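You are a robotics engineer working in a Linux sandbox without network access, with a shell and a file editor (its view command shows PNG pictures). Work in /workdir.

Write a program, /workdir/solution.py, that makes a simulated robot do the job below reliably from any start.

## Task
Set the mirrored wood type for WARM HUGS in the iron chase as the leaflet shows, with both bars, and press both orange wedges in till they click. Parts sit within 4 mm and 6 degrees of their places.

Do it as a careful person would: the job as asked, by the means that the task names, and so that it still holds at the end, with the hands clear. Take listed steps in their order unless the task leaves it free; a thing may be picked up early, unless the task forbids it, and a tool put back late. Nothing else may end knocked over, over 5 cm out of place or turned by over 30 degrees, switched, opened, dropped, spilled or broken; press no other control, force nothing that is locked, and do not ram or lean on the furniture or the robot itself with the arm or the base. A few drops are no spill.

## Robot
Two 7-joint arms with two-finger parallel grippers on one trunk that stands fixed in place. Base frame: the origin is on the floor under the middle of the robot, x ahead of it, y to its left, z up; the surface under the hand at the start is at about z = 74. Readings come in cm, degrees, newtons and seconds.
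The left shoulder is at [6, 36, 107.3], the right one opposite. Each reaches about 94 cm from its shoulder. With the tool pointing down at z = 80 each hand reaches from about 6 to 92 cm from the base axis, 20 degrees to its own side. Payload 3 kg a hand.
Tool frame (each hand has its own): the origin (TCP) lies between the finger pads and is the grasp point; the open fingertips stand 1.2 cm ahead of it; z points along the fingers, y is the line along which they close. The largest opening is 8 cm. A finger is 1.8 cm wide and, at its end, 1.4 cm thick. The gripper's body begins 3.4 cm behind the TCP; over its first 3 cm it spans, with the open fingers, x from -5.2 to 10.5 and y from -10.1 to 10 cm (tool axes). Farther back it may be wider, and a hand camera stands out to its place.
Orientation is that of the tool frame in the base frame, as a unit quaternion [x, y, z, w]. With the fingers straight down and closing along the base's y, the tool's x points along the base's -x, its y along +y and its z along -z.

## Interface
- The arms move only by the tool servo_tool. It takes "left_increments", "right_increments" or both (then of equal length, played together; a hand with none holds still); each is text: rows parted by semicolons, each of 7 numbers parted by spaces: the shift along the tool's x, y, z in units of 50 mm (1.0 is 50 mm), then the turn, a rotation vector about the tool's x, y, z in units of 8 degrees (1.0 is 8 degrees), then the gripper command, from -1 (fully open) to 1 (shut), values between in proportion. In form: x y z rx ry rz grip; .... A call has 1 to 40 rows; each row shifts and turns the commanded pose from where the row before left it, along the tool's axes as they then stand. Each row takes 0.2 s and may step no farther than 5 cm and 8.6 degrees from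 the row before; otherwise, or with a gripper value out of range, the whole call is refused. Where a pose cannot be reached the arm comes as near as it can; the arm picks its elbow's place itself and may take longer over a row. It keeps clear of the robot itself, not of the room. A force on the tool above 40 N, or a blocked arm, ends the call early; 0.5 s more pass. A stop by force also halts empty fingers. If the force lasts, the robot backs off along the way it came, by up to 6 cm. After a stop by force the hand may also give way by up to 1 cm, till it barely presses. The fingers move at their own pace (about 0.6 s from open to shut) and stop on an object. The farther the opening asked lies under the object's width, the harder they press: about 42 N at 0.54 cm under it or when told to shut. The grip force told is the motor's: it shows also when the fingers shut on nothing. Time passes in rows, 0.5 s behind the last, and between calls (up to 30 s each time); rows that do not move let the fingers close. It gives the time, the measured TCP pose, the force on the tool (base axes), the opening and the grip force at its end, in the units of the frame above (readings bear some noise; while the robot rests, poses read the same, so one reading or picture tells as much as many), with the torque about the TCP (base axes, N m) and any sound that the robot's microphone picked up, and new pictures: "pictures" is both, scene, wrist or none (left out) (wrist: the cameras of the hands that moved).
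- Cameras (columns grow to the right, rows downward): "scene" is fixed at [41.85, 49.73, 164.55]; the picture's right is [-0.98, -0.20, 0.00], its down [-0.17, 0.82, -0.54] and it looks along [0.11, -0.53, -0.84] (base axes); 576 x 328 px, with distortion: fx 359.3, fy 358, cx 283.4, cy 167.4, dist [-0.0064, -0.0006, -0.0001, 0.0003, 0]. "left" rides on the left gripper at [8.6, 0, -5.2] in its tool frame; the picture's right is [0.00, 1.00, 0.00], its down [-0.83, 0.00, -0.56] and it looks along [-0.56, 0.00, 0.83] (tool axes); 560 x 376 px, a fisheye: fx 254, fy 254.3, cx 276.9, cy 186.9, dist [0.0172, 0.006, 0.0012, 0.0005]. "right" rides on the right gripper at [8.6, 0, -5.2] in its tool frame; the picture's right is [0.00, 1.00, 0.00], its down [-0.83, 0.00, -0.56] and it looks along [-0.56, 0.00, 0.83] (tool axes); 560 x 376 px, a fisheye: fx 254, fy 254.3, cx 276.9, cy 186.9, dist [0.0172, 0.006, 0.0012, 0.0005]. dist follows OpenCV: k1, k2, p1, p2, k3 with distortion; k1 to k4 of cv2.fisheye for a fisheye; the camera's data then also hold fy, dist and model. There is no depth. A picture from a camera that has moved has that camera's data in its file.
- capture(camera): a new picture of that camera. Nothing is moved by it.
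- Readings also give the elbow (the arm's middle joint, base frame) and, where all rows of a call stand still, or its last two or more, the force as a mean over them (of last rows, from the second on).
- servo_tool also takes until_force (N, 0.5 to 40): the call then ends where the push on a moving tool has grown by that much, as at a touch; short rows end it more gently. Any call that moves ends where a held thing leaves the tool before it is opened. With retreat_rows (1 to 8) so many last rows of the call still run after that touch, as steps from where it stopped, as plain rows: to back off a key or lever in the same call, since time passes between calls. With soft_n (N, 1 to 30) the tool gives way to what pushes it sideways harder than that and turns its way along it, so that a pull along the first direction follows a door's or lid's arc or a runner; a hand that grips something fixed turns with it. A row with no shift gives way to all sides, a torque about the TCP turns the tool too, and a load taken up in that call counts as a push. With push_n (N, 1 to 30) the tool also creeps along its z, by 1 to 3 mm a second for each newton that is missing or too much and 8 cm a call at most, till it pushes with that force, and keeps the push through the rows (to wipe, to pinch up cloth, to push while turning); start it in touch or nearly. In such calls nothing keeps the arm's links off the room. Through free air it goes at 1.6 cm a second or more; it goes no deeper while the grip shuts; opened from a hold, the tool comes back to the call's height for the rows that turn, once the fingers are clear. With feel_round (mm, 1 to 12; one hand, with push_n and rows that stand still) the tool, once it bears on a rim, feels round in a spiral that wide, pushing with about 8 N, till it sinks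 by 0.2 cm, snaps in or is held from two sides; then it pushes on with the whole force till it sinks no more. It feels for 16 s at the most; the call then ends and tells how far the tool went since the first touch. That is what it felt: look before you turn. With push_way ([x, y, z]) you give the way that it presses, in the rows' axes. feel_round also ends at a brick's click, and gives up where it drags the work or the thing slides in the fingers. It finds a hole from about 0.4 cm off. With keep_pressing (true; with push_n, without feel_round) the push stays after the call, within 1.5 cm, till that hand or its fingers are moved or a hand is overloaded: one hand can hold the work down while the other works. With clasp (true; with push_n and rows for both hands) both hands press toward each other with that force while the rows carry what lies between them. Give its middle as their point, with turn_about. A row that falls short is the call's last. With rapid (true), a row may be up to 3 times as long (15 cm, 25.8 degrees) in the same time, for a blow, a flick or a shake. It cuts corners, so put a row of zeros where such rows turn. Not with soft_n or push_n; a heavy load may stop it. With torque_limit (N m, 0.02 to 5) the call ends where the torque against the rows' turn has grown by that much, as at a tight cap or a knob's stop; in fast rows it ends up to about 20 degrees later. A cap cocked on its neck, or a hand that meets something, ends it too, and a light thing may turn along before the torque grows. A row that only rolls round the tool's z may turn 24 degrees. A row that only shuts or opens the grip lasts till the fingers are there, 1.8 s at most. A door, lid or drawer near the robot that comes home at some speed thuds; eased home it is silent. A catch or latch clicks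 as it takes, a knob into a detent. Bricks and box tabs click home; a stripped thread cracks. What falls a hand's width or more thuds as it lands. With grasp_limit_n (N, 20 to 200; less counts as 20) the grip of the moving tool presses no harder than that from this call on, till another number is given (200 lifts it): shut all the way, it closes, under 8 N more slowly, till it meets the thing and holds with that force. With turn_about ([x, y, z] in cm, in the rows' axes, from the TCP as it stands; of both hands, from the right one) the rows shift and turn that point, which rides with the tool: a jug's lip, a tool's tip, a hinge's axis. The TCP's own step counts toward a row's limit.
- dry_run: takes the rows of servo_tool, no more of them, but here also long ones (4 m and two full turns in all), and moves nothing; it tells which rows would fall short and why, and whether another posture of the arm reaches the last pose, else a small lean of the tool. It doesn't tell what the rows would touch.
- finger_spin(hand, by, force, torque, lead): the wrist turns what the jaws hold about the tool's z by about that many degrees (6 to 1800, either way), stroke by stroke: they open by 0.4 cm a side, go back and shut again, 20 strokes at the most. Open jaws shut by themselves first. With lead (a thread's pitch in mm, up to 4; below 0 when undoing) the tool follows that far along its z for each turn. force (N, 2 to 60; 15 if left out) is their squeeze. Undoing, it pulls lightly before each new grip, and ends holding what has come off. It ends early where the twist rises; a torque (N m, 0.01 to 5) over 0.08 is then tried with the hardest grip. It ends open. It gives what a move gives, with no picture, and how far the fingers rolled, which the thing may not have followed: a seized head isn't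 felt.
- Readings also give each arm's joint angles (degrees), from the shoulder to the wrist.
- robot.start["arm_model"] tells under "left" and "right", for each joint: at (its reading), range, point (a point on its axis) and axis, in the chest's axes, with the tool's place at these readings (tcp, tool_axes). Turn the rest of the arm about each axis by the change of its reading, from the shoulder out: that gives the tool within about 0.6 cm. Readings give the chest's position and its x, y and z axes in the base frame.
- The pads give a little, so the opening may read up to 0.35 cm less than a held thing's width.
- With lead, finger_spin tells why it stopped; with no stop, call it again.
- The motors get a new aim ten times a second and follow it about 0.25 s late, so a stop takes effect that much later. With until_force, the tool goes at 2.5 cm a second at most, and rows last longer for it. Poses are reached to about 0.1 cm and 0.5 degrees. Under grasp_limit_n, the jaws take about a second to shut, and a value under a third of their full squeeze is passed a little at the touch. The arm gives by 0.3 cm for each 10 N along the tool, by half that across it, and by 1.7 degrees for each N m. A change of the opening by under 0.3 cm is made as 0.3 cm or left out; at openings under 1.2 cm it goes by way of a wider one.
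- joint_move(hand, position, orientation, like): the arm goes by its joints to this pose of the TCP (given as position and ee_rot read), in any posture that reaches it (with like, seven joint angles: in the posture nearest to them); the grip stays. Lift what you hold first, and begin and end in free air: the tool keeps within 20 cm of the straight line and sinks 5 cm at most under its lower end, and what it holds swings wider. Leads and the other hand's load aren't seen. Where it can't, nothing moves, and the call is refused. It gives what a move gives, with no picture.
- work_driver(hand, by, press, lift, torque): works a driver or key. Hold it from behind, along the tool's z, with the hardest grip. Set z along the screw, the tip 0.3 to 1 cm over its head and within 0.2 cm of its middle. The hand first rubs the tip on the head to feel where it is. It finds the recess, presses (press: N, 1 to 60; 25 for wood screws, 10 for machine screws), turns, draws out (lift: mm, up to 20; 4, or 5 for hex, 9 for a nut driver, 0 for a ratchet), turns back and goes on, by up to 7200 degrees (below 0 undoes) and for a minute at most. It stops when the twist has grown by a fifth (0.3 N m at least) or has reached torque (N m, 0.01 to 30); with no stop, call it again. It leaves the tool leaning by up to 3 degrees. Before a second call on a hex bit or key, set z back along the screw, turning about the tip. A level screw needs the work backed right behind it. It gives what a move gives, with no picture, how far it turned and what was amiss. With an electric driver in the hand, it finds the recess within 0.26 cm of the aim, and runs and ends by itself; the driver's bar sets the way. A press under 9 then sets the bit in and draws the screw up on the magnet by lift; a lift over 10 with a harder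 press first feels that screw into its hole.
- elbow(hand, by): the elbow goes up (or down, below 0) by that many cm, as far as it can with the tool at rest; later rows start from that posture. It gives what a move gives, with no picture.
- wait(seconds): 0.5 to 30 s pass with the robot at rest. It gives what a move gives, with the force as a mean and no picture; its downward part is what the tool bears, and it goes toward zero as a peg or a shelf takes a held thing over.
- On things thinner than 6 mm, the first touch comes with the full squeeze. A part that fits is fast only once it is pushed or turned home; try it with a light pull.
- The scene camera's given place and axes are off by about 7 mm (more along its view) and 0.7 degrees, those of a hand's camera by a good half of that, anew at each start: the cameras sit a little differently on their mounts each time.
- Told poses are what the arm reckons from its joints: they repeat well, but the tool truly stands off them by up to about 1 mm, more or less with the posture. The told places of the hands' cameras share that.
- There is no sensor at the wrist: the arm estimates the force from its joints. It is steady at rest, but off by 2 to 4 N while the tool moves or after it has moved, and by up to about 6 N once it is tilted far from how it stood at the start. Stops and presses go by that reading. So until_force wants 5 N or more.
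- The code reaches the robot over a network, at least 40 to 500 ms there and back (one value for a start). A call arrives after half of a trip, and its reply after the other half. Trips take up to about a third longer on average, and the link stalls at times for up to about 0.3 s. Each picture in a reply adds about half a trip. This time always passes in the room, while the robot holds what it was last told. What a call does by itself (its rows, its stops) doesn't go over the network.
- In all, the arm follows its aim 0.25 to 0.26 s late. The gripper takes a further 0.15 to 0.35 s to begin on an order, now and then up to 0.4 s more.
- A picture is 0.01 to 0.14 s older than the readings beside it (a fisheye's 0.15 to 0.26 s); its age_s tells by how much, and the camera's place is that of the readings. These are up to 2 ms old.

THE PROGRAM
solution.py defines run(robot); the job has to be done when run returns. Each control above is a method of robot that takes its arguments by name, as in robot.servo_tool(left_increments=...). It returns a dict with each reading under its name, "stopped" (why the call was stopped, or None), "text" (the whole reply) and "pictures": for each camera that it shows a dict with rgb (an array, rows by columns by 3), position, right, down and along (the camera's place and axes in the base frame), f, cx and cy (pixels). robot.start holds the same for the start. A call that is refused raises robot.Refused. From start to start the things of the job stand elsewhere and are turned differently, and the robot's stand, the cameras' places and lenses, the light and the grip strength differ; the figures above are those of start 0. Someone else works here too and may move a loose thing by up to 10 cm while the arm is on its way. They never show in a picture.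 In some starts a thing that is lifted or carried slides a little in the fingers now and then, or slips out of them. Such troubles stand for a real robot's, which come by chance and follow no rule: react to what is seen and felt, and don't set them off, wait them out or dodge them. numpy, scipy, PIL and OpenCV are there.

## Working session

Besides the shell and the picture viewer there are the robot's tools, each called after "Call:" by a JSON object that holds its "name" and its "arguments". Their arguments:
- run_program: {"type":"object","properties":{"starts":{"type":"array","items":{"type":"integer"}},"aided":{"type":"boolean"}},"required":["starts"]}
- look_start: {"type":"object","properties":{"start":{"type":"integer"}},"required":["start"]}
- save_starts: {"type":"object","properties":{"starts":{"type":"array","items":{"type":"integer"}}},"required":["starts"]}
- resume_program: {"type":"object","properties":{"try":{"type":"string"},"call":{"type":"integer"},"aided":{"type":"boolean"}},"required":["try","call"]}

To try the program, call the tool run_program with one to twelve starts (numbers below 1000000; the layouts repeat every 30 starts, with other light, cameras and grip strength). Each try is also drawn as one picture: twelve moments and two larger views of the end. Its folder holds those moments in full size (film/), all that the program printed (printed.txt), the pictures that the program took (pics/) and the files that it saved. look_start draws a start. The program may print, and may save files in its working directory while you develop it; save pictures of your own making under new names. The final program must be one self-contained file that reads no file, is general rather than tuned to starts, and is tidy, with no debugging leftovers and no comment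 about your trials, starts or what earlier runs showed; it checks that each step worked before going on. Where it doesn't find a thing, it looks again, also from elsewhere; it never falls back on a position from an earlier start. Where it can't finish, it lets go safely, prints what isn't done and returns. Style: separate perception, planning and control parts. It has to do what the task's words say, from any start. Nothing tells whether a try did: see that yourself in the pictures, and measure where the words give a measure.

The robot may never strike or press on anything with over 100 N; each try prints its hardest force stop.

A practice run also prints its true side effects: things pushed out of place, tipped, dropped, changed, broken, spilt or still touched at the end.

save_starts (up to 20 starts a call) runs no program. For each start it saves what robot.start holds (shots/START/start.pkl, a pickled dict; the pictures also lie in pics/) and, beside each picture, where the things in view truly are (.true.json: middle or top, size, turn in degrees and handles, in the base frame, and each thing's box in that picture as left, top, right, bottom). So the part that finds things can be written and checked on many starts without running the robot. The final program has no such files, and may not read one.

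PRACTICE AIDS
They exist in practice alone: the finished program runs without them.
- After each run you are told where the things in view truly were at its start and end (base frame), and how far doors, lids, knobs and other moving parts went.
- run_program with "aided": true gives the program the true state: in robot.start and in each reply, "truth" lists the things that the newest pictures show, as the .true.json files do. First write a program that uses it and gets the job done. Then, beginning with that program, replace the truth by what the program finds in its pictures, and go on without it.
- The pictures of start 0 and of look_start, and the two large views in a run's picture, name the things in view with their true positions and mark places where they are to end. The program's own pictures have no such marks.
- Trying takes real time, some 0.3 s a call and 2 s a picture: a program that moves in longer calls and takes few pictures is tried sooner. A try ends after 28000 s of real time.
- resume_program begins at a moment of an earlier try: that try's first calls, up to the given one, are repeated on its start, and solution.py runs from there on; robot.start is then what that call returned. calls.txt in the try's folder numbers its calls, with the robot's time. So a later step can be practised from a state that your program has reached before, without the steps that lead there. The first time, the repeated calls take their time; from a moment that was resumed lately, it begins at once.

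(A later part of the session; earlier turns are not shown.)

```bash
cd /workdir && cat src/32_parts.py src/33_bench.py
```

```text
# --- Finding the parts -------------------------------------------------------

GLYPH_SCALE, GLYPH_HALF = 8, 2.5
GLYPH_YAWS = np.arange(0, 360, 6)
GLYPH_DISC = np.linalg.norm(grid_on(Pose(), GLYPH_HALF, GLYPH_SCALE), axis=-1) < GLYPH_HALF
SLOPES = [turn(turn(Z, way) @ X, 20) for way in range(0, 360, 45)]
FAR, CLOSE = 4.5, 11.0
LEAST_SCORE = {"block": 0.62, "wedge": 0.55, "bar": 0.45}


def stamp(shape, yaw, half, scale, blur):
    """A block's inked face as a chart on that face would show it."""
    count, fine = 2 * int(half * scale) + 1, 4
    image = np.zeros((count * fine,) * 2, np.uint8)
    loops = [(loop @ turn(Z, -yaw)[:2, :2])[:, ::-1] * scale * fine + (count * fine - 1) / 2
             for loop in shape.loops]
    cv2.fillPoly(image, [np.rint(loop * 16).astype(np.int32) for loop in loops], 1, shift=4)
    image = cv2.resize(image.astype(np.float32), (count, count), interpolation=cv2.INTER_AREA)
    return cv2.GaussianBlur(image, (0, 0), blur * scale)


def standardised(rows):
    return unit(rows - rows.mean(-1, keepdims=True)).astype(np.float32)


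STAMPS = standardised(np.array([stamp(shape, yaw, GLYPH_HALF, GLYPH_SCALE, 0.12)[GLYPH_DISC]
                                for shape in BLOCKS.values() for yaw in GLYPH_YAWS]))


def by_score(guess):
    return -guess[0]


class Sighting:
    """A part in a picture: for each shape it might have, scores and poses, the best first."""

    def __init__(self, guesses, detail=0.0, doubt=0.15):
        guesses = {shape: sorted(found, key=by_score) for shape, found in guesses.items()}
        self.shape = max(guesses, key=lambda shape: guesses[shape][0][0])
        self.score, self.pose = guesses[self.shape][0]
        self.guesses = {shape: found for shape, found in guesses.items() if found[0][0] > self.score - doubt}
        self.detail, self.name = detail, None

    def fallen(self):
        return self.shape.kind == "block" and self.pose.R[2, 2] < 0.5

    def worth(self):
        return min(self.detail, CLOSE) * self.score ** 2

    def solids(self):
        return self.shape.solids_at(self.pose)

    def overlaps(self, other):
        near = np.linalg.norm(self.pose.p - other.pose.p) < 1.8
        return near or gap(self.solids(), other.solids()) < -0.7


def summits(chart, image, blur, least):
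    """The places on a chart where the smoothed image peaks."""
    soft = cv2.GaussianBlur(image, (0, 0), blur * chart.scale)
    return chart.points[(soft == cv2.dilate(soft, disc(3 * chart.scale))) & (soft > least)]


def in_full_view(view, point, radius):
    ring = point + radius * np.array([turn(Z, way) @ X for way in range(0, 360, 30)])
    return view.shows(np.vstack([point, ring])).all()


def grade(match):
    """Spreads out correlations, as the letters' bold faces differ only in their slits."""
    return 1 - 0.9 * np.sqrt(np.clip(1 - match, 0, 1))


def match_glyphs(view, plane, known):
    """For each block, the turns at which its glyph matches the ink near the plane's origin."""
    chart = Chart(view, plane, GLYPH_HALF + 1, GLYPH_SCALE, known)
    windows = sliding_window_view(chart(view.ink), GLYPH_DISC.shape)
    matches = standardised(windows[:, :, GLYPH_DISC].reshape(-1, STAMPS.shape[1])) @ STAMPS.T
    places = grid_on(Pose(), 1, GLYPH_SCALE).reshape(-1, 3) - (BODY / 2 + RELIEF) * Z
    scores, spots = (a.reshape(len(BLOCKS), -1) for a in (grade(matches.max(0)), matches.argmax(0)))
    guesses = {}
    for shape, score, spot in zip(BLOCKS.values(), scores, spots):
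        peaks = (score >= np.roll(score, 1)) & (score > np.roll(score, -1)) & (score > score.max() - 0.1)
        guesses[shape] = [(float(score[i]), plane @ Pose(places[spot[i]], turn(Z, GLYPH_YAWS[i])))
                          for i in np.union1d(np.flatnonzero(peaks), [score.argmax()])]
    return Sighting(guesses)


class Blob:
    """The paint round a point, seen along the ray, to compare a part's silhouette with."""

    def __init__(self, view, point, colour, known, half=3.5):
        ray = unit(point - view.pose.p)
        side = unit(np.cross(ray, X))
        self.plane = Pose(point, np.column_stack([side, np.cross(ray, side), ray]))
        self.chart = Chart(view, self.plane, half, 10, known)
        self.eye = self.plane.inverse() @ view.pose.p
        self.body = self.chart(view.paint(*PART_PAINTS[colour]))
        self.ink = self.chart(view.paint("ink"))
        self.middle = np.average(self.chart.points, (0, 1), self.body + 1e-9)

    def drawn(self, points):
        rays = self.plane.inverse() @ points - self.eye
        flat = (self.eye - rays * self.eye[2] / rays[:, 2:])[:, 1::-1]
        return np.rint((flat * self.chart.scale + len(self.body) // 2) * 16).astype(np.int32)

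    def cover(self, shape, pose):
        body, ink = np.zeros_like(self.body), np.zeros_like(self.body)
        cv2.fillConvexPoly(body, cv2.convexHull(self.drawn(pose @ shape.vertices)), 1, shift=4)
        body *= self.chart.open
        shared = (body * self.body).sum()
        if shape.loops and pose.R[:, 2] @ self.plane.R[:, 2] < -0.1:
            face = np.insert(shape.loops[0], 2, BODY / 2 + RELIEF, axis=1)
            cv2.fillPoly(ink, [self.drawn(pose @ face)], 1, shift=4)
        stained = 0.7 * (np.abs(ink - self.ink) * body).sum()
        return float((shared - stained) / (body.sum() + self.body.sum() - shared + 1))


def match_silhouettes(view, bench, point, shapes, known):
    """Tries each way that these shapes can lie against the blob of their paint."""
    blob = Blob(view, point, shapes[0].colour, [*known, bench.floor_screen()])
    ground, guesses = bench.ground(blob.middle), {}
    for shape in shapes:
        guesses[shape] = []
        for stance in shape.stances[1:] if shape.loops else shape.stances:
            place = view.toward(blob.middle, shape.resting(point, stance, ground).p[2])
            poses = [Pose(place, turn(Z, yaw) @ stance) for yaw in range(0, 360, 12)]
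            scores = np.array([blob.cover(shape, pose) for pose in poses])
            best = scores.argmax()
            guesses[shape] += [(scores[i], poses[i]) for i in (best, best - len(poses) // 2)]
    return Sighting(guesses)


def sight_block(view, bench, point, missing, known):
    """A block by its glyph, level or leaning, or else a missing one that has fallen over."""
    face = view.toward(point, bench.ground(point) + BODY + RELIEF)
    faces = bench.form_faces()
    found = match_glyphs(view, Pose(face), faces)
    if 0.4 < found.score < 0.82 and bench.uneven(face, 3.5):
        leaning = max((match_glyphs(view, Pose(face + 0.2 * Z, R), faces) for R in SLOPES), key=lambda s: s.score)
        found = leaning if leaning.score > found.score + 0.03 else found
    if found.score > 0.64:
        return [found]
    return [match_silhouettes(view, bench, point, missing, known)] if missing else []


def sight_bar(view, bench, shape, chart):
    """The longest stripe of the bar's paint with other colours on both sides of it."""
    painted, seen = chart(view.paint(shape.colour)), chart.open.astype(np.float32)
    if painted.sum() < 8 * chart.scale ** 2:
        return []
    score, pose = -1, None
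    for yaw in range(0, 180, 6):
        core, near, far = (rectangle_filter(vec(*half), yaw, chart.scale, 10.5)
                           for half in ((7.5, 0.6), (8.2, 1.5), (9.5, 2.6)))
        inside, around = (cv2.filter2D(painted, -1, k / k.sum()) for k in (core, far - near))
        shown = cv2.filter2D(seen, -1, core / core.sum())
        scores = (inside - 1.5 * around) / np.maximum(shown, 0.7) ** 0.5
        if scores.max() > score:
            score, pose = float(scores.max()), Pose(chart.points.reshape(-1, 3)[scores.argmax()], turn(Z, yaw))
    poses = [shape.resting(pose.p, pose.R @ stance, bench.ground(pose.p)) for stance in shape.stances]
    return [Sighting({shape: [(score, Pose(view.toward(pose.p, p.p[2]), p.R)) for p in poses]})]


def likeness(view, shape, pose, support, known=()):
    """How well a fitted part explains the picture, from 0 to about 1."""
    if shape.loops and pose.R[:, 2] @ unit(view.pose.p - pose.p) > 0.3 and pose.R[2, 2] > 0.5:
        chart = Chart(view, pose @ Pose((0, 0, BODY / 2 + RELIEF)), 2.2, 20)
        face = (np.abs(grid_on(Pose(), 2.2, 20)[..., :2]) < shape.size[:2] / 2 + 0.05).all(-1) & chart.open
        match = correlation(*(a.ravel() for a in (chart(view.ink), stamp(shape, 0, 2.2, 20, 0.075), face)))
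        return 0.3 * support + 0.7 * float(grade(match)) + 0.1
    if shape.kind == "bar":
        return support
    return 0.7 * support + 0.3 * Blob(view, pose.p, shape.colour, known).cover(shape, pose)


def measure(view, bench, shape, guess, known):
    """Fits a part as it lies level and, where the ground is uneven, as it leans."""
    hiding, screens = known + bench.chase_solids()[1:], [*known, bench.floor_screen()]
    level = shape.resting(guess.p, shape.levelled(guess.R), bench.ground(guess.p))
    level = Pose(view.toward(guess.p, level.p[2]), level.R)
    pose, support = fit_part(view, shape, Prior(level, (0.6, 0.6, 0.02), (0.1, 0.1, 8)), hiding)
    best = (likeness(view, shape, pose, support, screens), pose)
    if bench.uneven(np.vstack([pose.p, pose @ shape.vertices]), 0.8):
        pose, _ = fit_part(view, shape, Prior(guess, (0.6, 0.6, 0.4), (12, 12, 8)), hiding)
        sink = bench.headroom(shape, pose)
        pose = Pose(view.toward(pose.p, pose.p[2] - sink), pose.R) if abs(sink) < 0.6 else pose
        pose, support = fit_part(view, shape, Prior(pose, (0.3, 0.3, 0.08), (4, 4, 4)), hiding, (4, 3, 2))
        score, points = likeness(view, shape, pose, support, screens), pose @ shape.vertices
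        if score > best[0] + 0.03 and points[:, 2].min() > min(map(bench.ground, points)) - 0.25:
            best = (score, pose)
    return best


def examine(view, bench, sighting, known):
    """The sighting with its likeliest guesses fitted to the picture."""
    ranked = sorted(((score, shape, pose) for shape, found in sighting.guesses.items() for score, pose in found),
                    key=by_score)
    guesses = {}
    for _, shape, pose in ranked[:10]:
        guesses.setdefault(shape, []).append(measure(view, bench, shape, pose, known))
    return Sighting(guesses, sighting.detail, 0.15 if sighting.fallen() else 0.05)


def sight_parts(view, bench, shapes, missing):
    """What the picture shows of the loose parts, measured where they are close."""
    known = bench.form_solids()
    masks = [box.grown(0.1) for box in known]
    chart, tops = (Chart(view, bench.table.pose.at_height(bench.height + 2), bench.table.size[:2] / 2, 3, solids)
                   for solids in (masks, bench.form_faces()))
    useful = (view.detail(chart.points) > FAR) & ~bench.leaflet_floor().covers(chart.points)
    chart.open &= useful
    found = [s for shape in shapes if shape.kind == "bar" for s in sight_bar(view, bench, shape, chart)]
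    if WEDGE in shapes:
        found += [match_silhouettes(view, bench, point, [WEDGE], masks)
                  for point in summits(chart, chart(view.paint("orange")), 0.8, 0.25) if in_full_view(view, point, 2)]
    if any(shape.kind == "block" for shape in shapes):
        wooden = useful * tops(view.paint("ink")) + chart(0.4 * view.paint("brown") + 0.3 * view.paint("wood"))
        found += [s for point in summits(chart, wooden, 1, 0.15) if in_full_view(view, point, 2.3)
                  for s in sight_block(view, bench, point, missing, masks)]
    kept = []
    for sighting in sorted(found, key=lambda s: 0.3 * s.fallen() - s.score):
        if sighting.score > 0.45 and not any(sighting.overlaps(other) for other in kept):
            sighting.detail = float(view.detail(sighting.pose.p))
            sighting = examine(view, bench, sighting, known) if sighting.detail > CLOSE else sighting
            if sighting.score > LEAST_SCORE[sighting.shape.kind]:
                kept.append(sighting)
    return kept


def measure_held(view, shape, held):
    """The held part's pose in the tool's axes, where it may have slid or pivoted, and its likeness."""
    sink = 0.02 if shape.kind == "bar" else 0.3
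    prior = Prior(view.tool @ held, (0.4, 0.04, sink), (0.5, 8, 0.5), view.tool.R)
    slides = [(0, 0, 0), (0, 0.5, 0), (0.7, 0, 0), (-0.7, 0, 0), (0, 0, 15), (0, 0, -15)]
    best = (0, held)
    for x, z, pivot in slides:
        start = view.tool @ Pose((x, 0, z), turn(Y, pivot)) @ held
        pose, support = fit_part(view, shape, prior, [], (14, 9, 5, 3, 2, 2), start)
        local = view.tool.inverse() @ pose
        score = likeness(view, shape, pose, support) - misturn(local.R, held.R) / 300
        best = min(best, (score, local), key=by_score)
        if best[0] > 0.9:
            break
    return best


# --- What is known of the bench ----------------------------------------------

CHASE_SUPPORT = 0.55

# How far a part may be off its place: to the foot, sideways, in height, and in degrees.
SEATED = {"block": (0.5, 0.7, 0.25, 7), "bar": (0.35, 0.35, 0.25, 2.5), "wedge": (0.4, 0.4, 0.25, 7)}
NEARLY_SEATED = {"block": (4, 4, 0.25, 25), "bar": (4, 2, 1, 12), "wedge": (0, 0, 0, 0)}


class Bench:
    """The fixtures, the parts that are set (in the chase's axes) and the loose ones."""

    def __init__(self, table, board, chase, leaflet):
        self.table, self.board, self.chase, self.leaflet = table, board, chase, leaflet
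        self.form, self.sightings, self.in_hand = {}, [], None
        self.awkward = []

    @property
    def height(self):
        return top_of(self.table)

    def leaflet_floor(self):
        """The part of the table that the leaflet stands on."""
        foot = self.leaflet.pose @ (self.leaflet.size * (-0.5, 0, 0.5))
        side = LEAFLET_SIZE[0] / 2 + 1
        frame = Pose(foot, turn(Z, heading(self.leaflet.pose.R[:, 1]) - 90))
        return span((-0.5, 25), (-side, side), (0, 1)).moved(frame)

    def floor_screen(self):
        """Covers the wooden floor that shows past the table's front edge."""
        return Box(self.table.pose @ Pose(-self.table.size[0] * X), self.table.size)

    def chase_solids(self):
        return [box.moved(self.chase) for box in CHASE_SOLIDS]

    def form_solids(self, without=None):
        return [box for name, pose in self.form.items() if name != without
                for box in SHAPES[name].solids_at(self.chase @ pose)]

    def form_faces(self):
        """Thin plates on the parts that are set."""
        return [Box(self.chase @ pose @ Pose((SHAPES[name].size[2] + RELIEF) / 2 * Z), (*SHAPES[name].size[:2], RELIEF))
                for name, pose in self.form.items()]

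    def things(self, without=None):
        """All that stands on the table, with margins for how well it is known."""
        boxes = [self.leaflet.grown(1.0), *self.chase_solids(), *self.form_solids(without)]
        for sighting in self.sightings:
            if without is None or sighting.name != without:
                margin = 0.1 if sighting.detail > CLOSE else 0.5
                boxes += [box.grown((margin, margin, 0.1)) for box in sighting.solids()]
        return boxes

    def obstacles(self, without=None):
        return [self.table, self.board.grown((0.3, 0.3, 0)), *self.things(without)]

    def ground(self, point):
        """The height of the level surface under a point."""
        levels = (self.board, self.chase_solids()[0])
        return max([self.height] + [top_of(box) for box in levels if box.covers(point, 0.3)])

    def uneven(self, points, radius):
        """Whether something at these points could lean on the chase or the board's edge."""
        at_edge = self.board.covers(points, radius).any() and not self.board.covers(points, -radius).all()
        return at_edge or self.chase_solids()[0].covers(points, radius).any()

    def headroom(self, shape, pose):
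        """How far a part is above whatever would bear it."""
        points = pose @ np.vstack([shape.vertices, shape.edges[:, :3]])
        floor = np.full(len(points), self.height)
        for box in (self.board, *self.chase_solids(), *self.form_solids()):
            under = box.covers(points, -0.1) & (points[:, 2] > top_of(box) - 0.7)
            floor = np.where(under, np.maximum(floor, top_of(box)), floor)
        return float((points[:, 2] - floor).min())

    def was_awkward(self, name, pose):
        """Whether the part has lain like this before and had to be moved."""
        return any(other == name and np.linalg.norm(pose.p - before.p) < 5
                   and misturn(SHAPES[name].twin_near(pose, before.R).R, before.R) < 20 for other, before in self.awkward)

    def sighting(self, name):
        return next((s for s in self.sightings if s.name == name), None)

    def forget(self, name):
        self.form.pop(name, None)
        self.sightings = [s for s in self.sightings if s.name != name]

    def expect(self, name, pose):
        """Notes where a part has probably come to lie."""
        self.forget(name)
        self.sightings.append(Sighting({SHAPES[name]: [(0.9, pose)]}))
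        self.sightings[-1].name = name

    def offset(self, name, pose):
        """A pose in the chase's axes, its distance from the part's place along them, and its misturn."""
        local = SHAPES[name].twin_near(self.chase.inverse() @ pose, PLACES[name].R)
        return local, np.abs(local.p - PLACES[name].p), misturn(local.R, PLACES[name].R)

    def seat(self, name, pose):
        """Counts the part as set if it lies flat at its place; its neighbours close what gap is left."""
        local, distance, angle = self.offset(name, pose)
        *slack, play = SEATED[SHAPES[name].kind]
        seated = (distance < slack).all() and angle < play
        if seated:
            self.forget(name)
            self.form[name] = local
        return seated

    def needs_sliding(self, name, pose):
        """Whether the part stands in the chase the right way round, near its place."""
        _, distance, angle = self.offset(name, pose)
        *slack, play = NEARLY_SEATED[SHAPES[name].kind]
        return (distance < slack).all() and angle < play

    def notice(self, view, sought=None):
        """Takes in what a picture shows; the sought part has to be found in it anew."""
        names = [name for name in PLACES if name not in self.form and name != self.in_hand]
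        before = {s.name: s.pose.p for s in self.sightings}
        self.sightings = [s for s in self.sightings if not (sought and s.name == sought) and not gone(view, s)]
        standing = {s.name for s in self.sightings if not s.fallen()}
        missing = [BLOCKS[name] for name in names if name in BLOCKS and name not in standing]
        fresh = sight_parts(view, self, list(dict.fromkeys(SHAPES[name] for name in names)), missing)
        for new in fresh:
            rivals = [old for old in self.sightings if old.overlaps(new)]
            if all(old.worth() < 1.15 * new.worth() for old in rivals if old.name or old in fresh):
                self.sightings = [old for old in self.sightings if old not in rivals] + [new]
        self.hand_out(names, before)

    def hand_out(self, names, before):
        """Gives each name to one sighting; between equals, to the one nearest to where it was."""
        merit = np.zeros((len(names), len(self.sightings)))
        for j, sighting in enumerate(self.sightings):
            sighting.name = None
            for i, name in enumerate(names):
                if SHAPES[name] in sighting.guesses:
                    away = np.linalg.norm(sighting.pose.p - before.get(name, self.chase @ PLACES[name].p))
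                    merit[i, j] = (sighting.guesses[SHAPES[name]][0][0] - 0.2 * sighting.fallen()
                                   + 0.02 / (1 + away) + 0.03 * (name == WEDGES[0]))
        for i, j in zip(*linear_sum_assignment(merit, maximize=True)):
            if merit[i, j] > 0:
                self.sightings[j].name = names[i]
        self.sightings = [s for s in self.sightings if s.name or s.shape.kind != "bar"]

    def track_chase(self, view):
        """Measures the chase anew, as it is loose; false if the picture does not show it there."""
        hiding = self.form_solids() + view.load
        chase, support = fit_chase(view, self.chase, hiding)
        note("chase", chase.p - self.chase.p, heading(chase.R[:, 0]), support)  #dbg
        if support > CHASE_SUPPORT:
            self.chase = chase
        return support > CHASE_SUPPORT


def find_bench(views, height):
    board = find_board(views, height + BOARD)
    chase = board and find_chase(views, board)
    leaflet = board and find_leaflet(sorted(views, key=lambda view: -view.tool.p[2])[:4], board)
    return Bench(find_table(views, board), board, chase, leaflet) if chase and leaflet else None


def gone(view, sighting):
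    """Whether the picture plainly shows that a part is no longer where it was seen."""
    middle = sighting.pose.p
    if view.detail(middle) < FAR + 1 or not in_full_view(view, middle, 2.5):
        return False
    points = sighting.pose @ (sighting.shape.vertices * 0.3)
    return read(view.paint(*PART_PAINTS[sighting.shape.colour]), view.project(points)[None]).mean() < 0.1
```

```bash
cd /workdir && cat src/40_plan.py src/45_debug.py src/50_control.py
```

```text
# =============================================================================
# Planning
# =============================================================================

DOWN = np.diag([-1.0, 1.0, -1.0])
SHOULDER, WRIST = vec(6, 36, 107.3), 20.7
WIDEST = 8.0
TRAVEL_HEIGHT, CARRY_HEIGHT = 9.0, 7.0
TIP_FROM, TIP_TO = 50, -34
HANDOVER_OFFSET, OVERHANG = 5.8, 0.6
WEDGE_TRIALS = (0, 0.09, -0.09, 0.18, -0.18, 0.27, -0.27)
PARKED_JOINTS = [-10, -31, 0, 160, 0, 51, -30]


def upright(yaw):
    """The tool pointing down, with its camera looking along this heading."""
    return turn(Z, yaw) @ DOWN


def lean_and_yaw(R):
    lean = unit(np.cross(-Z, R[:, 2])) * angle_between(-Z, R[:, 2])
    return lean, heading(-(turn(lean, 1).T @ R)[:, 0])


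class Reach:
    """What one arm can get at."""

    def __init__(self, side):
        self.side, self.sign = side, 1 if side == "left" else -1
        self.shoulder = SHOULDER * (1, self.sign, 1)
        self.park = Pose((40, 42 * self.sign, 100), upright(-20 * self.sign))

    def easy_yaw(self, place):
        return heading(place - self.shoulder) - 45 * self.sign

    def yaw(self, pose):
        """The tool's yaw as the wrist's range counts it."""
        easy = self.easy_yaw(pose.p)
        return easy + wrap(lean_and_yaw(pose.R)[1] - easy)

    def strain(self, pose):
        """How awkward a pose is for the arm; infinite where it is out of reach."""
        stretch = np.linalg.norm(pose @ (-WRIST * Z) - self.shoulder)
        twist = abs(self.yaw(pose) - self.easy_yaw(pose.p))
        across = -self.sign * pose.p[1]
        if stretch > 78.5 or twist > 148 or across > 20:
            return np.inf
        return max(0, stretch - 73) / 2 + max(0, twist - 110) / 10 + max(0, across) / 5

    def path(self, poses, step, swing=8.4):
        """The poses with others between them, at most a step and a swing apart."""
        path = poses[:1]
        for a, b in zip(poses, poses[1:]):
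            first, last = (np.r_[pose.p, lean_and_yaw(pose.R)[0], self.yaw(pose)] for pose in (a, b))
            change = last - first
            rows = max(np.linalg.norm(change[:3]) / step, (np.linalg.norm(change[3:6]) + abs(change[6])) / swing)
            for state in np.linspace(first, last, int(np.ceil(rows - 1e-6)) + 1)[1:]:
                path.append(Pose(state[:3], turn(state[3:6], 1) @ upright(state[6])))
        return path


REACHES = [Reach("left"), Reach("right")]


def plan_route(bench, reach, start, goal, opening, load):
    """Up, across and down again, higher or nearer to the robot where something is in the way."""
    moving = [box.grown(0.4) for box in finger_solids(opening) + HAND_BODY + load]
    obstacles = bench.obstacles()
    for lift, retreat in sorted(itertools.product((0, 3, 8), (0, 6, 12, 20)), key=sum):
        height = bench.height + (CARRY_HEIGHT if load else TRAVEL_HEIGHT) + lift
        ends = [pose.at_height(max(pose.p[2], height)) for pose in (start, goal)]
        limit = max(start.p[0], goal.p[0]) - retreat
        way = [ends[0], *(pose.shifted(min(0, limit - pose.p[0]) * X) for pose in ends), ends[1]]
        if all(gap([box.moved(pose) for box in moving], obstacles) > -0.3 for pose in reach.path(way, 2.5)[1:-1]):
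            return way + [goal]
    return None


def plan_surveys(bench):
    """Views from above that together show all of the table where parts can lie."""
    middle = bench.board.pose.at_height(bench.height)
    return [(reach, middle @ Pose((x, y * reach.sign, z), upright(yaw * reach.sign)))
            for reach in REACHES
            for x, y, z, yaw in ((-14, 12, 19, 0), (-14, 34, 19, 0), (8, 38, 20, 0), (8, 14, 21, 0))]


def plan_search(bench, name, near, again):
    """Close views of what could be the part, then surveys from new places, first round where it was."""
    shape = SHAPES[name]
    for sighting in sorted(bench.sightings, key=lambda s: s.score):
        if sighting.shape.kind == shape.kind and sighting.detail < CLOSE and (sighting.score < 0.7 or not sighting.name):
            yield from itertools.islice(plan_looks(bench, shape, sighting.pose.p, None), 1)
    for round_ in (2 * again, 2 * again + 1):
        shift = turn(Z, 137 * round_) @ vec(6, 0, -2 * (round_ % 3)) * (round_ > 0)
        for reach, pose in sorted(plan_surveys(bench), key=lambda survey: np.linalg.norm(survey[1].p - near)):
            pose = pose.shifted(shift)
            if reach.strain(pose) < np.inf and gap(hand_solids(pose, WIDEST), bench.obstacles()) > 0.5:
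                yield reach, pose


def plan_calibration(bench, reach):
    """Views of the chase from several sides and heights."""
    middle = bench.chase @ (RAIL * Z)
    away = (middle - reach.shoulder) * (1, 1, 0)
    middle = middle - unit(away) * max(0, np.linalg.norm(away) - 74)
    views = []
    for yaw, ahead, aside, height, pitch in ((0, 0, 0, 11, 0), (0, -5, 0, 9, -22), (-90, 0, -7, 11, 0),
                                             (-90, 0, 0, 17, 0), (-165, 0, 0, 10, 0), (-90, 2, 7, 9, 0),
                                             (-90, 0, 0, 5.5, 0)):
        R = upright(yaw * reach.sign)
        views.append(Pose(middle + R @ vec(-ahead, aside * reach.sign, -height), R @ turn(Y, pitch)))
    return [pose for pose in views if reach.strain(pose) < np.inf]


def plan_looks(bench, shape, point, pick):
    """Close views of a part, first those from where the hand goes on to take it."""
    obstacles, looks = bench.obstacles(), []
    for reach in REACHES:
        sideways = unit(np.cross(point - reach.shoulder, Z))
        wanted = lean_and_yaw(pick.tool.R)[1] if pick else reach.easy_yaw(point)
        for lean, swing in itertools.product((0, 15, 30), range(-180, 180, 30)):
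            R = turn(sideways, lean) @ upright(wanted + swing)
            pose = Pose(point - (9.5 if shape.kind == "bar" else 6.5) * R[:, 2], R)
            cost = reach.strain(pose) + lean / 8 + abs(swing) / 30 + 8 * (bool(pick) and pick.reach is not reach)
            looks.append((cost, reach, pose))
    for cost, reach, pose in sorted(looks, key=lambda look: look[0]):
        if cost < np.inf and gap(hand_solids(pose, WIDEST), obstacles) > 0.5:
            yield reach, pose


# --- Taking a part -----------------------------------------------------------

class Pick:
    """A grasp and what it is for: to set the part, tip it up, roll it over or just move it.

    If the tool comes at the part askew, the part turns square to the pads as they shut.
    """

    def __init__(self, reach, purpose, square, pose, width, cost=0, askew=np.eye(3)):
        self.reach, self.purpose, self.width = reach, purpose, width
        self.tool = Pose(pose.p + askew @ (square.p - pose.p), askew @ square.R)
        self.held = square.inverse() @ pose
        self.cost = cost + reach.strain(self.tool)
        self.spread = 2.5 * (np.abs(self.tool.R[:, 1] @ pose.R).sum() - 1)
        self.opening = None


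def grasp(shape, pose, closing, overlap, pitch=0, along=0):
    """The tool over the part's upper face, with the fingertips this far down its sides."""
    axis = np.abs(pose.R[2]).argmax()
    up = pose.R[:, axis] * np.sign(pose.R[2, axis])
    level = np.column_stack([np.cross(up, closing), closing, -up])
    R = level @ turn(Y, pitch)
    tips = pose.p + up * (shape.size[axis] / 2 - overlap) + level[:, 0] * along
    return Pose(tips - TIP * R[:, 2], R)


def setting_axes(reach, name):
    """The part's axes in the tool's while it is set."""
    return upright(0 if name in WEDGES else -90 * reach.sign).T @ PLACES[name].R


def pinches(shape, pose):
    """The directions along which the fingers can shut on a part, with its axis and width there."""
    for axis in range(3):
        if axis != np.abs(pose.R[2]).argmax() and shape.size[axis] < 6 and (shape.kind, axis) != ("wedge", 1):
            width = shape.size[axis] + (RELIEF if shape.kind == "block" and axis == 2 else 0)
            yield from ((sign * pose.R[:, axis], axis, width) for sign in (1, -1))


def useful_picks(bench, reach, name, pose):
    """The grasps that get a part into the chase or onto its foot."""
    shape = SHAPES[name]
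    standing = shape.twin_near(pose, turn(Z, heading(pose.R[:, 0]))).R[2, 2] > 0.7
    for closing, axis, width in pinches(shape, pose):
        if standing:
            pick = Pick(reach, "set", grasp(shape, pose, closing, 0.8 if name in FIRST_ROW else 0.65), pose, width)
            pick.held = shape.twin_near(pick.held, setting_axes(reach, name))
            if misturn(pick.held.R, setting_axes(reach, name)) < 1:
                home = bench.chase @ PLACES[name] @ pick.held.inverse()
                pick.cost += reach.strain(home) + abs(reach.yaw(home) - reach.yaw(pick.tool)) / 500
                yield pick
        elif shape.kind == "bar":
            yield Pick(reach, "roll", grasp(shape, pose, closing, 0.75, along=HANDOVER_OFFSET), pose, width)
        elif axis != 2:
            tool = grasp(shape, pose, closing, 0.55 if shape.kind == "wedge" else 0.8, TIP_FROM)
            foot_to_robot = pose.R[0, 2] > 0.7 or pose.R[2, 2] < -0.7
            if foot_to_robot and abs(lean_and_yaw(tool.R)[1]) < 30:
                yield Pick(reach, "tip", tool, pose, width)


def moving_picks(bench, reach, name, pose):
    """Any grasps that will lift a part, also where it is hemmed in or far off."""
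    shape = SHAPES[name]
    for closing, axis, width in pinches(shape, pose):
        slants = [(np.eye(3), 0)] + [(turn(about, angle), 20) for about, most in ((Z, 20), (np.cross(closing, Z), 15))
                                     for angle in (most, -most)]
        for (overlap, a), (pitch, b), (askew, c) in itertools.product(
                ((0.9, 0), (0.6, 3)), ((0, 0), (15, 3), (-15, 3), (30, 6), (-30, 6)), slants):
            cost = 50 + a + b + c + 10 * (axis == 2)
            yield Pick(reach, "move", grasp(shape, pose, closing, overlap, pitch), pose, width, cost, askew)


def plan_picks(bench, name, pose, kinds=(useful_picks, moving_picks)):
    """The grasps that the hand has room for, the most useful first."""
    obstacles = bench.obstacles(without=name)
    for kind in kinds:
        picks = [pick for reach in REACHES for pick in kind(bench, reach, name, pose) if pick.cost < np.inf]
        for pick in sorted(picks, key=lambda p: p.cost):
            for spare in (1.8, 0.8):
                pick.opening = min(pick.width + spare + pick.spread, WIDEST)
                if gap(hand_solids(pick.tool, pick.opening), obstacles) > 0.05:
                    yield pick
                    break


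# --- Putting a part down on the board ----------------------------------------

def plan_stopovers(bench, reach, name, held, tool, purpose, fussy):
    """Tool poses that leave the held part on a free spot, and how it will lie there.

    If fussy, only those from which the next grasp gets the part nearer to being set.
    """
    shape = SHAPES[name]
    if purpose == "tip":
        foot = -held.R[:, 2]
        pitch = -np.degrees(np.arctan2(foot[0], foot[2]))
        turns = [DOWN @ turn(Y, TIP_TO if abs(pitch) > 70 else max(TIP_TO, pitch))]
    else:
        level = shape.levelled(tool.R @ held.R) @ held.R.T
        square = turn(Z, -lean_and_yaw(level)[1]) @ level
        turns = [turn(Z, yaw) @ square for yaw in range(0, 360, 30)]
        turns.sort(key=lambda R: abs(reach.yaw(Pose(tool.p, R)) - reach.yaw(tool)))
    spots = grid_on(bench.board.pose, bench.board.size[:2] / 2 - 4, 0.5).reshape(-1, 3)
    costs = np.linalg.norm(spots - tool.p, axis=1) + 0.7 * np.linalg.norm(spots - bench.chase @ (-12 * X), axis=1)
    things, obstacles = bench.things(), bench.obstacles()
    opening = float(np.abs(held.R[1]) @ shape.size) + 0.8
    for spot in spots[np.argsort(costs)]:
        if gap([Box(Pose(spot + Z), (5, 5, 2))], things) < 0:
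            continue
        for R in turns:
            pose = shape.resting(spot, R @ held.R, top_of(bench.board))
            lying = shape.resting(spot, shape.levelled(pose.R), top_of(bench.board))
            goal = pose @ held.inverse()
            if (reach.strain(goal) > 4 or not bench.board.covers(pose @ shape.vertices, -1.5).all()
                    or gap(shape.solids_at(pose), things) < 1.5 or gap(hand_solids(goal, opening), things) < 0.5):
                continue
            goal = goal.shifted(max(0, 0.2 - gap(hand_solids(goal, opening), obstacles)) * Z)
            onward = plan_picks(bench, name, lying, [useful_picks])
            if not fussy or (not bench.was_awkward(name, lying) and any(pick.cost < 5 for pick in onward)):
                yield goal, lying


# --- Setting a part in the chase ---------------------------------------------

def sits_well(reach, name, held):
    """Whether the part is still square in the fingers, and neither too deep nor about to fall."""
    shape, tips = SHAPES[name], held.inverse() @ (TIP * Z)
    return (misturn(held.R, setting_axes(reach, name)) < 9 and 0.2 < shape.size[2] / 2 - tips[2] < 1.2
            and np.abs(tips[:2]).max() < (2 if shape.kind == "bar" else 0.55))


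def crowding(bench, name):
    """How far the parts that are set reach into this one's place, from the head and from the left."""
    shape, place = SHAPES[name], PLACES[name]
    head, left = ((place @ shape.vertices)[:, i].max() for i in (0, 1))
    back = side = 0.0
    for other, pose in bench.form.items():
        near, far = (f(pose @ SHAPES[other].vertices, axis=0) for f in (np.min, np.max))
        if PLACES[other].p[0] > place.p[0] + 0.5 and near[1] < left + 1 and far[1] > left - shape.size[0] - 1:
            back = max(back, head - near[0])
        elif abs(PLACES[other].p[0] - place.p[0]) < 0.5 and PLACES[other].p[1] > place.p[1]:
            side = max(side, left - near[1])
    return back, side


def plan_setting(bench, reach, name, held, attempt):
    """The tool's way from over the chase to where it lets go; each leg is to lower or to push.

    The fingers have no room between the rows, so the part is let go from as low as they can get.
    A block is pushed into its corner before that.  A bar is left with one end on the rail.
    """
    shape, place = SHAPES[name], PLACES[name]
    back, side = crowding(bench, name)
    opening, obstacles = float(np.abs(held.R[1]) @ shape.size) + 0.5, bench.chase_solids() + bench.form_solids()

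    def tool(x, y, z):
        return bench.chase @ place.shifted((x, y, z)) @ held.inverse()

    def lowest(*spots, floor=0.12):
        return next((z for z in np.arange(floor, 2.5, 0.05)
                     if all(gap(hand_solids(tool(x, y, z), opening), obstacles) > 0.17 for x, y in spots)), 2.5)

    if shape.kind == "wedge":
        spot = (-0.1, WEDGE_TRIALS[attempt])
        return [("lower", tool(*spot, 2.2)), ("lower", tool(*spot, lowest(spot)))]
    if shape.kind == "bar":
        spot = (-back - 0.35 - 0.1 * attempt, OVERHANG * reach.sign)
        return [("lower", tool(*spot, 3.0)), ("lower", tool(*spot, lowest(spot, floor=RAIL + 0.05)))]
    back, side = back + 0.25 + 0.1 * attempt, side + 0.25 + 0.1 * attempt
    drop = lowest((-back, -side), (0.1, 0.1))
    legs = [("lower", tool(-back, -side, 2.8))]
    if place.p[1] - shape.size[0] / 2 - side > 0.15 - INNER[1]:
        return legs + [("lower", tool(-back, -side, drop)), ("push", tool(0.1, 0.1, drop))]
    over, home = max(drop, RAIL + 0.3), 0.13 + 0.07 * attempt
    return legs + [("lower", tool(-back, -side, over)), ("push", tool(-back, home, over)),
                   ("lower", tool(-back, home - 0.03, drop)), ("push", tool(0.1, 0.08, drop))]


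def bar_strokes(name, local):
    """The fingertips' ways that slide a bar off the rail and then up to its row."""
    home = PLACES[name].p[0]
    for x, y, _ in local @ (np.outer((1, -1), X) * BAR[0] / 2):
        if abs(y) > INNER[1] - 0.35:
            yield [vec(min(x, home) - 0.9, np.sign(y) * (reached + FINGER_WIDTH / 2), BAR[2] + 0.2)
                   for reached in (max(abs(y), INNER[1]) + 0.7, INNER[1] - 0.35)]
    start, stop = (x - BAR[1] / 2 - FINGER_THICKNESS for x in (min(local.p[0], home) - 0.6, home + 0.08))
    height = 0.3 if start - FINGER_THICKNESS > 1 - INNER[0] else RAIL + 0.17
    yield [vec(start, 0, height), vec(stop, 0, height)]


def block_strokes(name, local, clear):
    """The fingertips' ways that slide a block up to its neighbour and then to the head."""
    (back, right, _), (back_home, right_home, _) = ((pose @ SHAPES[name].vertices).min(0) for pose in (local, PLACES[name]))
    sideways = [(local.p[0], y - FINGER_WIDTH / 2) for y in (right - 0.5, right_home - 0.05)]
    onward = [(x - FINGER_THICKNESS, PLACES[name].p[1]) for x in (back - 0.5, back_home)]
    for spots, distance in ((sideways, right_home - right), (onward, back_home - back)):
        strokes = ([vec(*spot, z) for spot in spots] for z in np.arange(0.6, BODY - 0.3, 0.1))
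        yield from itertools.islice((stroke for stroke in strokes if all(map(clear, stroke))), int(distance > 0.2))


def plan_strokes(bench, reach, name, pose):
    """Where the shut fingers start and stop to slide a part to its place."""
    local, obstacles = bench.chase.inverse() @ pose, bench.chase_solids() + bench.form_solids()

    def tool(tips):
        return bench.chase @ Pose(tips + TIP * Z, upright(-90 * reach.sign))

    def clear(tips):
        return gap(hand_solids(tool(tips), 0), obstacles) > 0.12

    strokes = bar_strokes(name, local) if name in BARS else block_strokes(name, local, clear)
    return [[tool(tips) for tips in stroke] for stroke in strokes]


def plan_handover(bench, giver, taker, held):
    """Tool poses in which one hand shows a bar and the other takes it by its other two faces."""
    shape = BARS["reglet"]
    giving = Pose((46, HANDOVER_OFFSET * giver.sign, bench.height + 16), turn(Y, 45) @ upright(-90 * giver.sign))
    R = turn(Y, -45) @ upright(-90 * taker.sign)
    bar = shape.twin_near(giving @ held, R @ UPSIDE_DOWN)
    R = bar.R @ UPSIDE_DOWN
    taking = Pose(bar @ vec(HANDOVER_OFFSET, 0, BAR[2] / 2 - 0.9 + TIP), R)
    return giving, taking, taking.inverse() @ bar


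import pickle, time
LOG = {"n": 0, "clock": 0, "truth": []}
np.set_printoptions(suppress=True, linewidth=250, precision=2)
TRUE_NAMES = {'heart': 'heart block', 'snowflake': 'snowflake block', 'fir': 'fir block', 'reglet': 'brown reglet bar', 'foot stick': 'blue foot stick', 'left wedge': 'orange quoin wedge', 'right wedge': 'orange quoin wedge', **{c: f'letter {c.lower()} block' for c in 'MRAWSGUH'}}
def note(*a):
    def f(v):
        if isinstance(v, (float, np.floating)): return '%.2f' % v
        if isinstance(v, tuple): return '(' + ' '.join(f(x) for x in v) + ')'
        return str(v)
    with open('log.txt', 'a') as o: o.write('%6.1f ' % LOG['clock'] + ' '.join(f(v) for v in a) + '\n')
def log_reply(arm, reply, part, options):
    LOG['clock'] = reply['clock']
    if reply.get('truth'): LOG['truth'] = reply['truth']
    note('   .', arm.side[0], part[-1].p, arm.pose.p - part[-1].p, '%.1f' % misturn(arm.pose.R, part[-1].R), 'F', arm.force,  'w', arm.opening, 'J', '%d/%d/%d' % tuple(reply[arm.side + '_joint angles'][:3]), 'E', '%d/%d' % tuple(reply[arm.side + '_elbow'][1:]), options.get('until_force', ''), (reply['stopped'] or '')[:110], reply.get('heard') or '', [l[:150] for l in reply['text'].split('\n') if 'short' in l] or '')
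def log_view(arm, picture, reply):
    LOG['n'] += 1; m = arm.camera.mount
    pickle.dump((picture, arm.pose.p, arm.pose.R, reply.get('truth'), arm.opening, (m.p, m.R), LOG.get('state') and LOG['state']()), open('v%03d_%s.pkl' % (LOG['n'], arm.side), 'wb'))
    note('view', LOG['n'], arm.side)
def true_of(name, p):
    found = [t for t in LOG['truth'] if t['name'] == TRUE_NAMES[name]]
    return min(found, key=lambda t: np.linalg.norm(p - t['centre'])) if found else None
def versus(name, pose):
    t = true_of(name, pose.p)
    if not t: return ''
    lift = 0.1 if name in BLOCKS else 0
    return 'vs truth %s yaw %.1f tilt %.0f/%d' % (pose.p + lift * Z - t['centre'], wrap(heading(pose.R[:, 0]) - t['yaw'], 360 / min(2, len(SHAPES[name].twins))), angle_between(pose.R[:, 2], Z), t['tilt'])
def log_bench(job):
    bench = job.bench
    def state():
        box = lambda b: (b.pose.p, b.pose.R, b.size)
        return dict(table=box(bench.table), board=box(bench.board), leaflet=box(bench.leaflet), chase=(bench.chase.p, bench.chase.R), form={n: (p.p, p.R) for n, p in bench.form.items()}, hand=bench.in_hand, held=job.held and (job.held.p, job.held.R),
                    loose=[(s.name, [n for n in SHAPES if SHAPES[n] is s.shape][0], s.pose.p, s.pose.R, s.score, s.detail) for s in bench.sightings])
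    LOG['state'] = state
    note('BENCH', bench.board.pose.p, bench.board.size, bench.chase.p, [(s.name, round(float(s.score), 2)) for s in bench.sightings])
def log_sighting(name, s):
    if s is None: return note('SIGHT', name, 'none')
    score, pose = s.guesses[SHAPES[name]][0]
    note('SIGHT', name, score, s.detail, pose.p, heading(pose.R[:, 0]), angle_between(pose.R[:, 2], Z), versus(name, pose), [round(float(g[0]), 2) for gs in s.guesses.values() for g in gs][:5])
def log_hold(job, name, score, held):
    note('HOLD', name, score, held.p - job.held.p, turn_vector(held.R @ job.held.R.T), versus(name, job.arm.pose @ held))
def log_setting(bench, name, score, pose):
    local = SHAPES[name].twin_near(bench.chase.inverse() @ pose, PLACES[name].R)
    note('SET', name, score, local.p - PLACES[name].p, turn_vector(local.R @ PLACES[name].R.T), versus(name, pose))


# =============================================================================
# Control
# =============================================================================

class Setback(Exception):
    """A step did not go as planned; the job lets go safely, looks again and tries anew."""


class Arm:
    """One arm.  The robot takes steps from its commanded pose, which is followed here as the aim."""

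    def __init__(self, robot, reach, sounds):
        self.robot, self.reach, self.side, self.sounds = robot, reach, reach.side, sounds
        self.camera = Camera()
        self.asked, self.held_width, self.load = WIDEST, None, []
        self.take_in(robot.start)
        self.aim, self.doubt = self.pose, 0.02 ** 2

    def take_in(self, reply):
        rotation = Rotation.from_quat(reply[self.side + "_ee_rot"]).as_matrix()
        self.pose = Pose(reply[self.side + "_position"], rotation)
        self.force = np.array(reply[self.side + "_ft_force"], float)
        self.opening = reply[self.side + "_gripper_width"]
        self.winding = abs(reply[self.side + "_joint angles"][2])
        self.sounds += [sound for sound in ("snap", "pop") for _ in range(str(reply.get("heard")).count(sound))]

    def rows(self, poses):
        steps = [a.inverse() @ b for a, b in zip(poses, poses[1:])]
        grip = float(np.clip(1 - 2 * self.asked / WIDEST, -1, 1))
        rows = [(*step.p / 5, *turn_vector(step.R) / 8, grip) for step in steps]
        return {self.side + "_increments": "; ".join(" ".join(f"{v:.6f}" for v in row) for row in rows)}

    def play(self, poses, **options):
        """Runs the rows through these poses and gives the last reply."""
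        for first in range(0, len(poses) - 1, 40):
            part = poses[first:first + 41]
            reply = self.robot.servo_tool(**self.rows(part), **options)
            self.take_in(reply)
            self.aim = part[-1]
            self.doubt += (0.003 * np.linalg.norm(part[-1].p - part[0].p)) ** 2
            log_reply(self, reply, part, options)  #dbg
            if reply["stopped"]:
                self.aim, self.doubt = self.pose, 0.05 ** 2
                if "as was asked" in reply["stopped"]:
                    self.aim = min(self.reach.path(part, 0.01), key=lambda pose: np.linalg.norm(pose.p - self.pose.p))
                    break
                raise Setback(reply["stopped"])
        if self.held_width and abs(self.opening - self.held_width) > 0.35:
            raise Setback("the part has slipped")
        return reply

    def move(self, *way, step=4.5):
        """Through free air, where the measured pose tells what the commanded one is."""
        poses = self.reach.path([self.aim, *way], step)
        self.play(poses + poses[-1:] * (len(poses) == 1))
        error = self.pose.p - self.aim.p
        if np.linalg.norm(error) > 0.4 or misturn(self.pose.R, self.aim.R) > 2:
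            self.aim, self.doubt = self.pose, 0.05 ** 2
            if np.linalg.norm(error) > 2.5:
                raise Setback("the arm fell short")
            return
        gain = self.doubt / (self.doubt + 0.045 ** 2)
        self.aim, self.doubt = self.aim.shifted(gain * error), self.doubt * (1 - gain)

    def unwind(self):
        """Many moves wind up the shoulder and swing the elbow out; at the parking place this is undone."""
        reply = self.robot.joint_move(hand=self.side, position=self.reach.park.p.tolist(), like=PARKED_JOINTS,
                                      orientation=Rotation.from_matrix(self.reach.park.R).as_quat().tolist())
        self.take_in(reply)
        log_reply(self, reply, [self.reach.park], {'until_force': 'UNWIND'})  #dbg
        self.aim, self.doubt = self.pose, 0.05 ** 2

    def push(self, goal, step):
        """In touch with something, which holds the tool off its aim."""
        poses = self.reach.path([self.aim, goal], step)
        self.play(poses + poses[-1:])

    def feel(self, goal, step=0.3, force=8):
        """Goes until it meets something; gives how far short of the goal that is."""
        poses = self.reach.path([self.aim, goal], step)
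        reply = self.play(poses + poses[-1:] * (len(poses) == 1), until_force=force)
        return float(np.linalg.norm(self.pose.p - goal.p)) if reply["stopped"] else 0.0

    def grip(self, opening):
        self.asked = opening
        self.play([self.aim] * 2)

    def clasp(self, width, tolerance):
        """Shuts on a part of this width; false if there is none between the fingers."""
        self.grip(width - 0.8)
        found = -0.35 < self.opening - width < tolerance
        self.held_width = self.opening if found else None
        return found

    def release(self, spare):
        width, self.held_width, self.load = self.held_width or self.opening, None, []
        self.grip(width + spare)

    def look(self):
        reply = self.play([self.aim] * 2, pictures="wrist")
        picture = reply["pictures"].get(self.side) or self.robot.capture(camera=self.side)["pictures"][self.side]
        log_view(self, picture, reply)  #dbg
        load = [box.moved(self.pose) for box in self.load]
        return View(picture, self.camera, self.pose, hand_solids(self.pose, self.opening), load)

    def can_follow(self, way):
        poses = self.reach.path([self.aim, *way], 20, 30)
        reply = self.robot.dry_run(**self.rows((poses + poses[-1:])[:41]))
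        note("dry", self.side, way[-1].p, reply["text"][:160]) if "fall short" in reply["text"] else None  #dbg
        return self.side + " hand would fall short" not in reply
```

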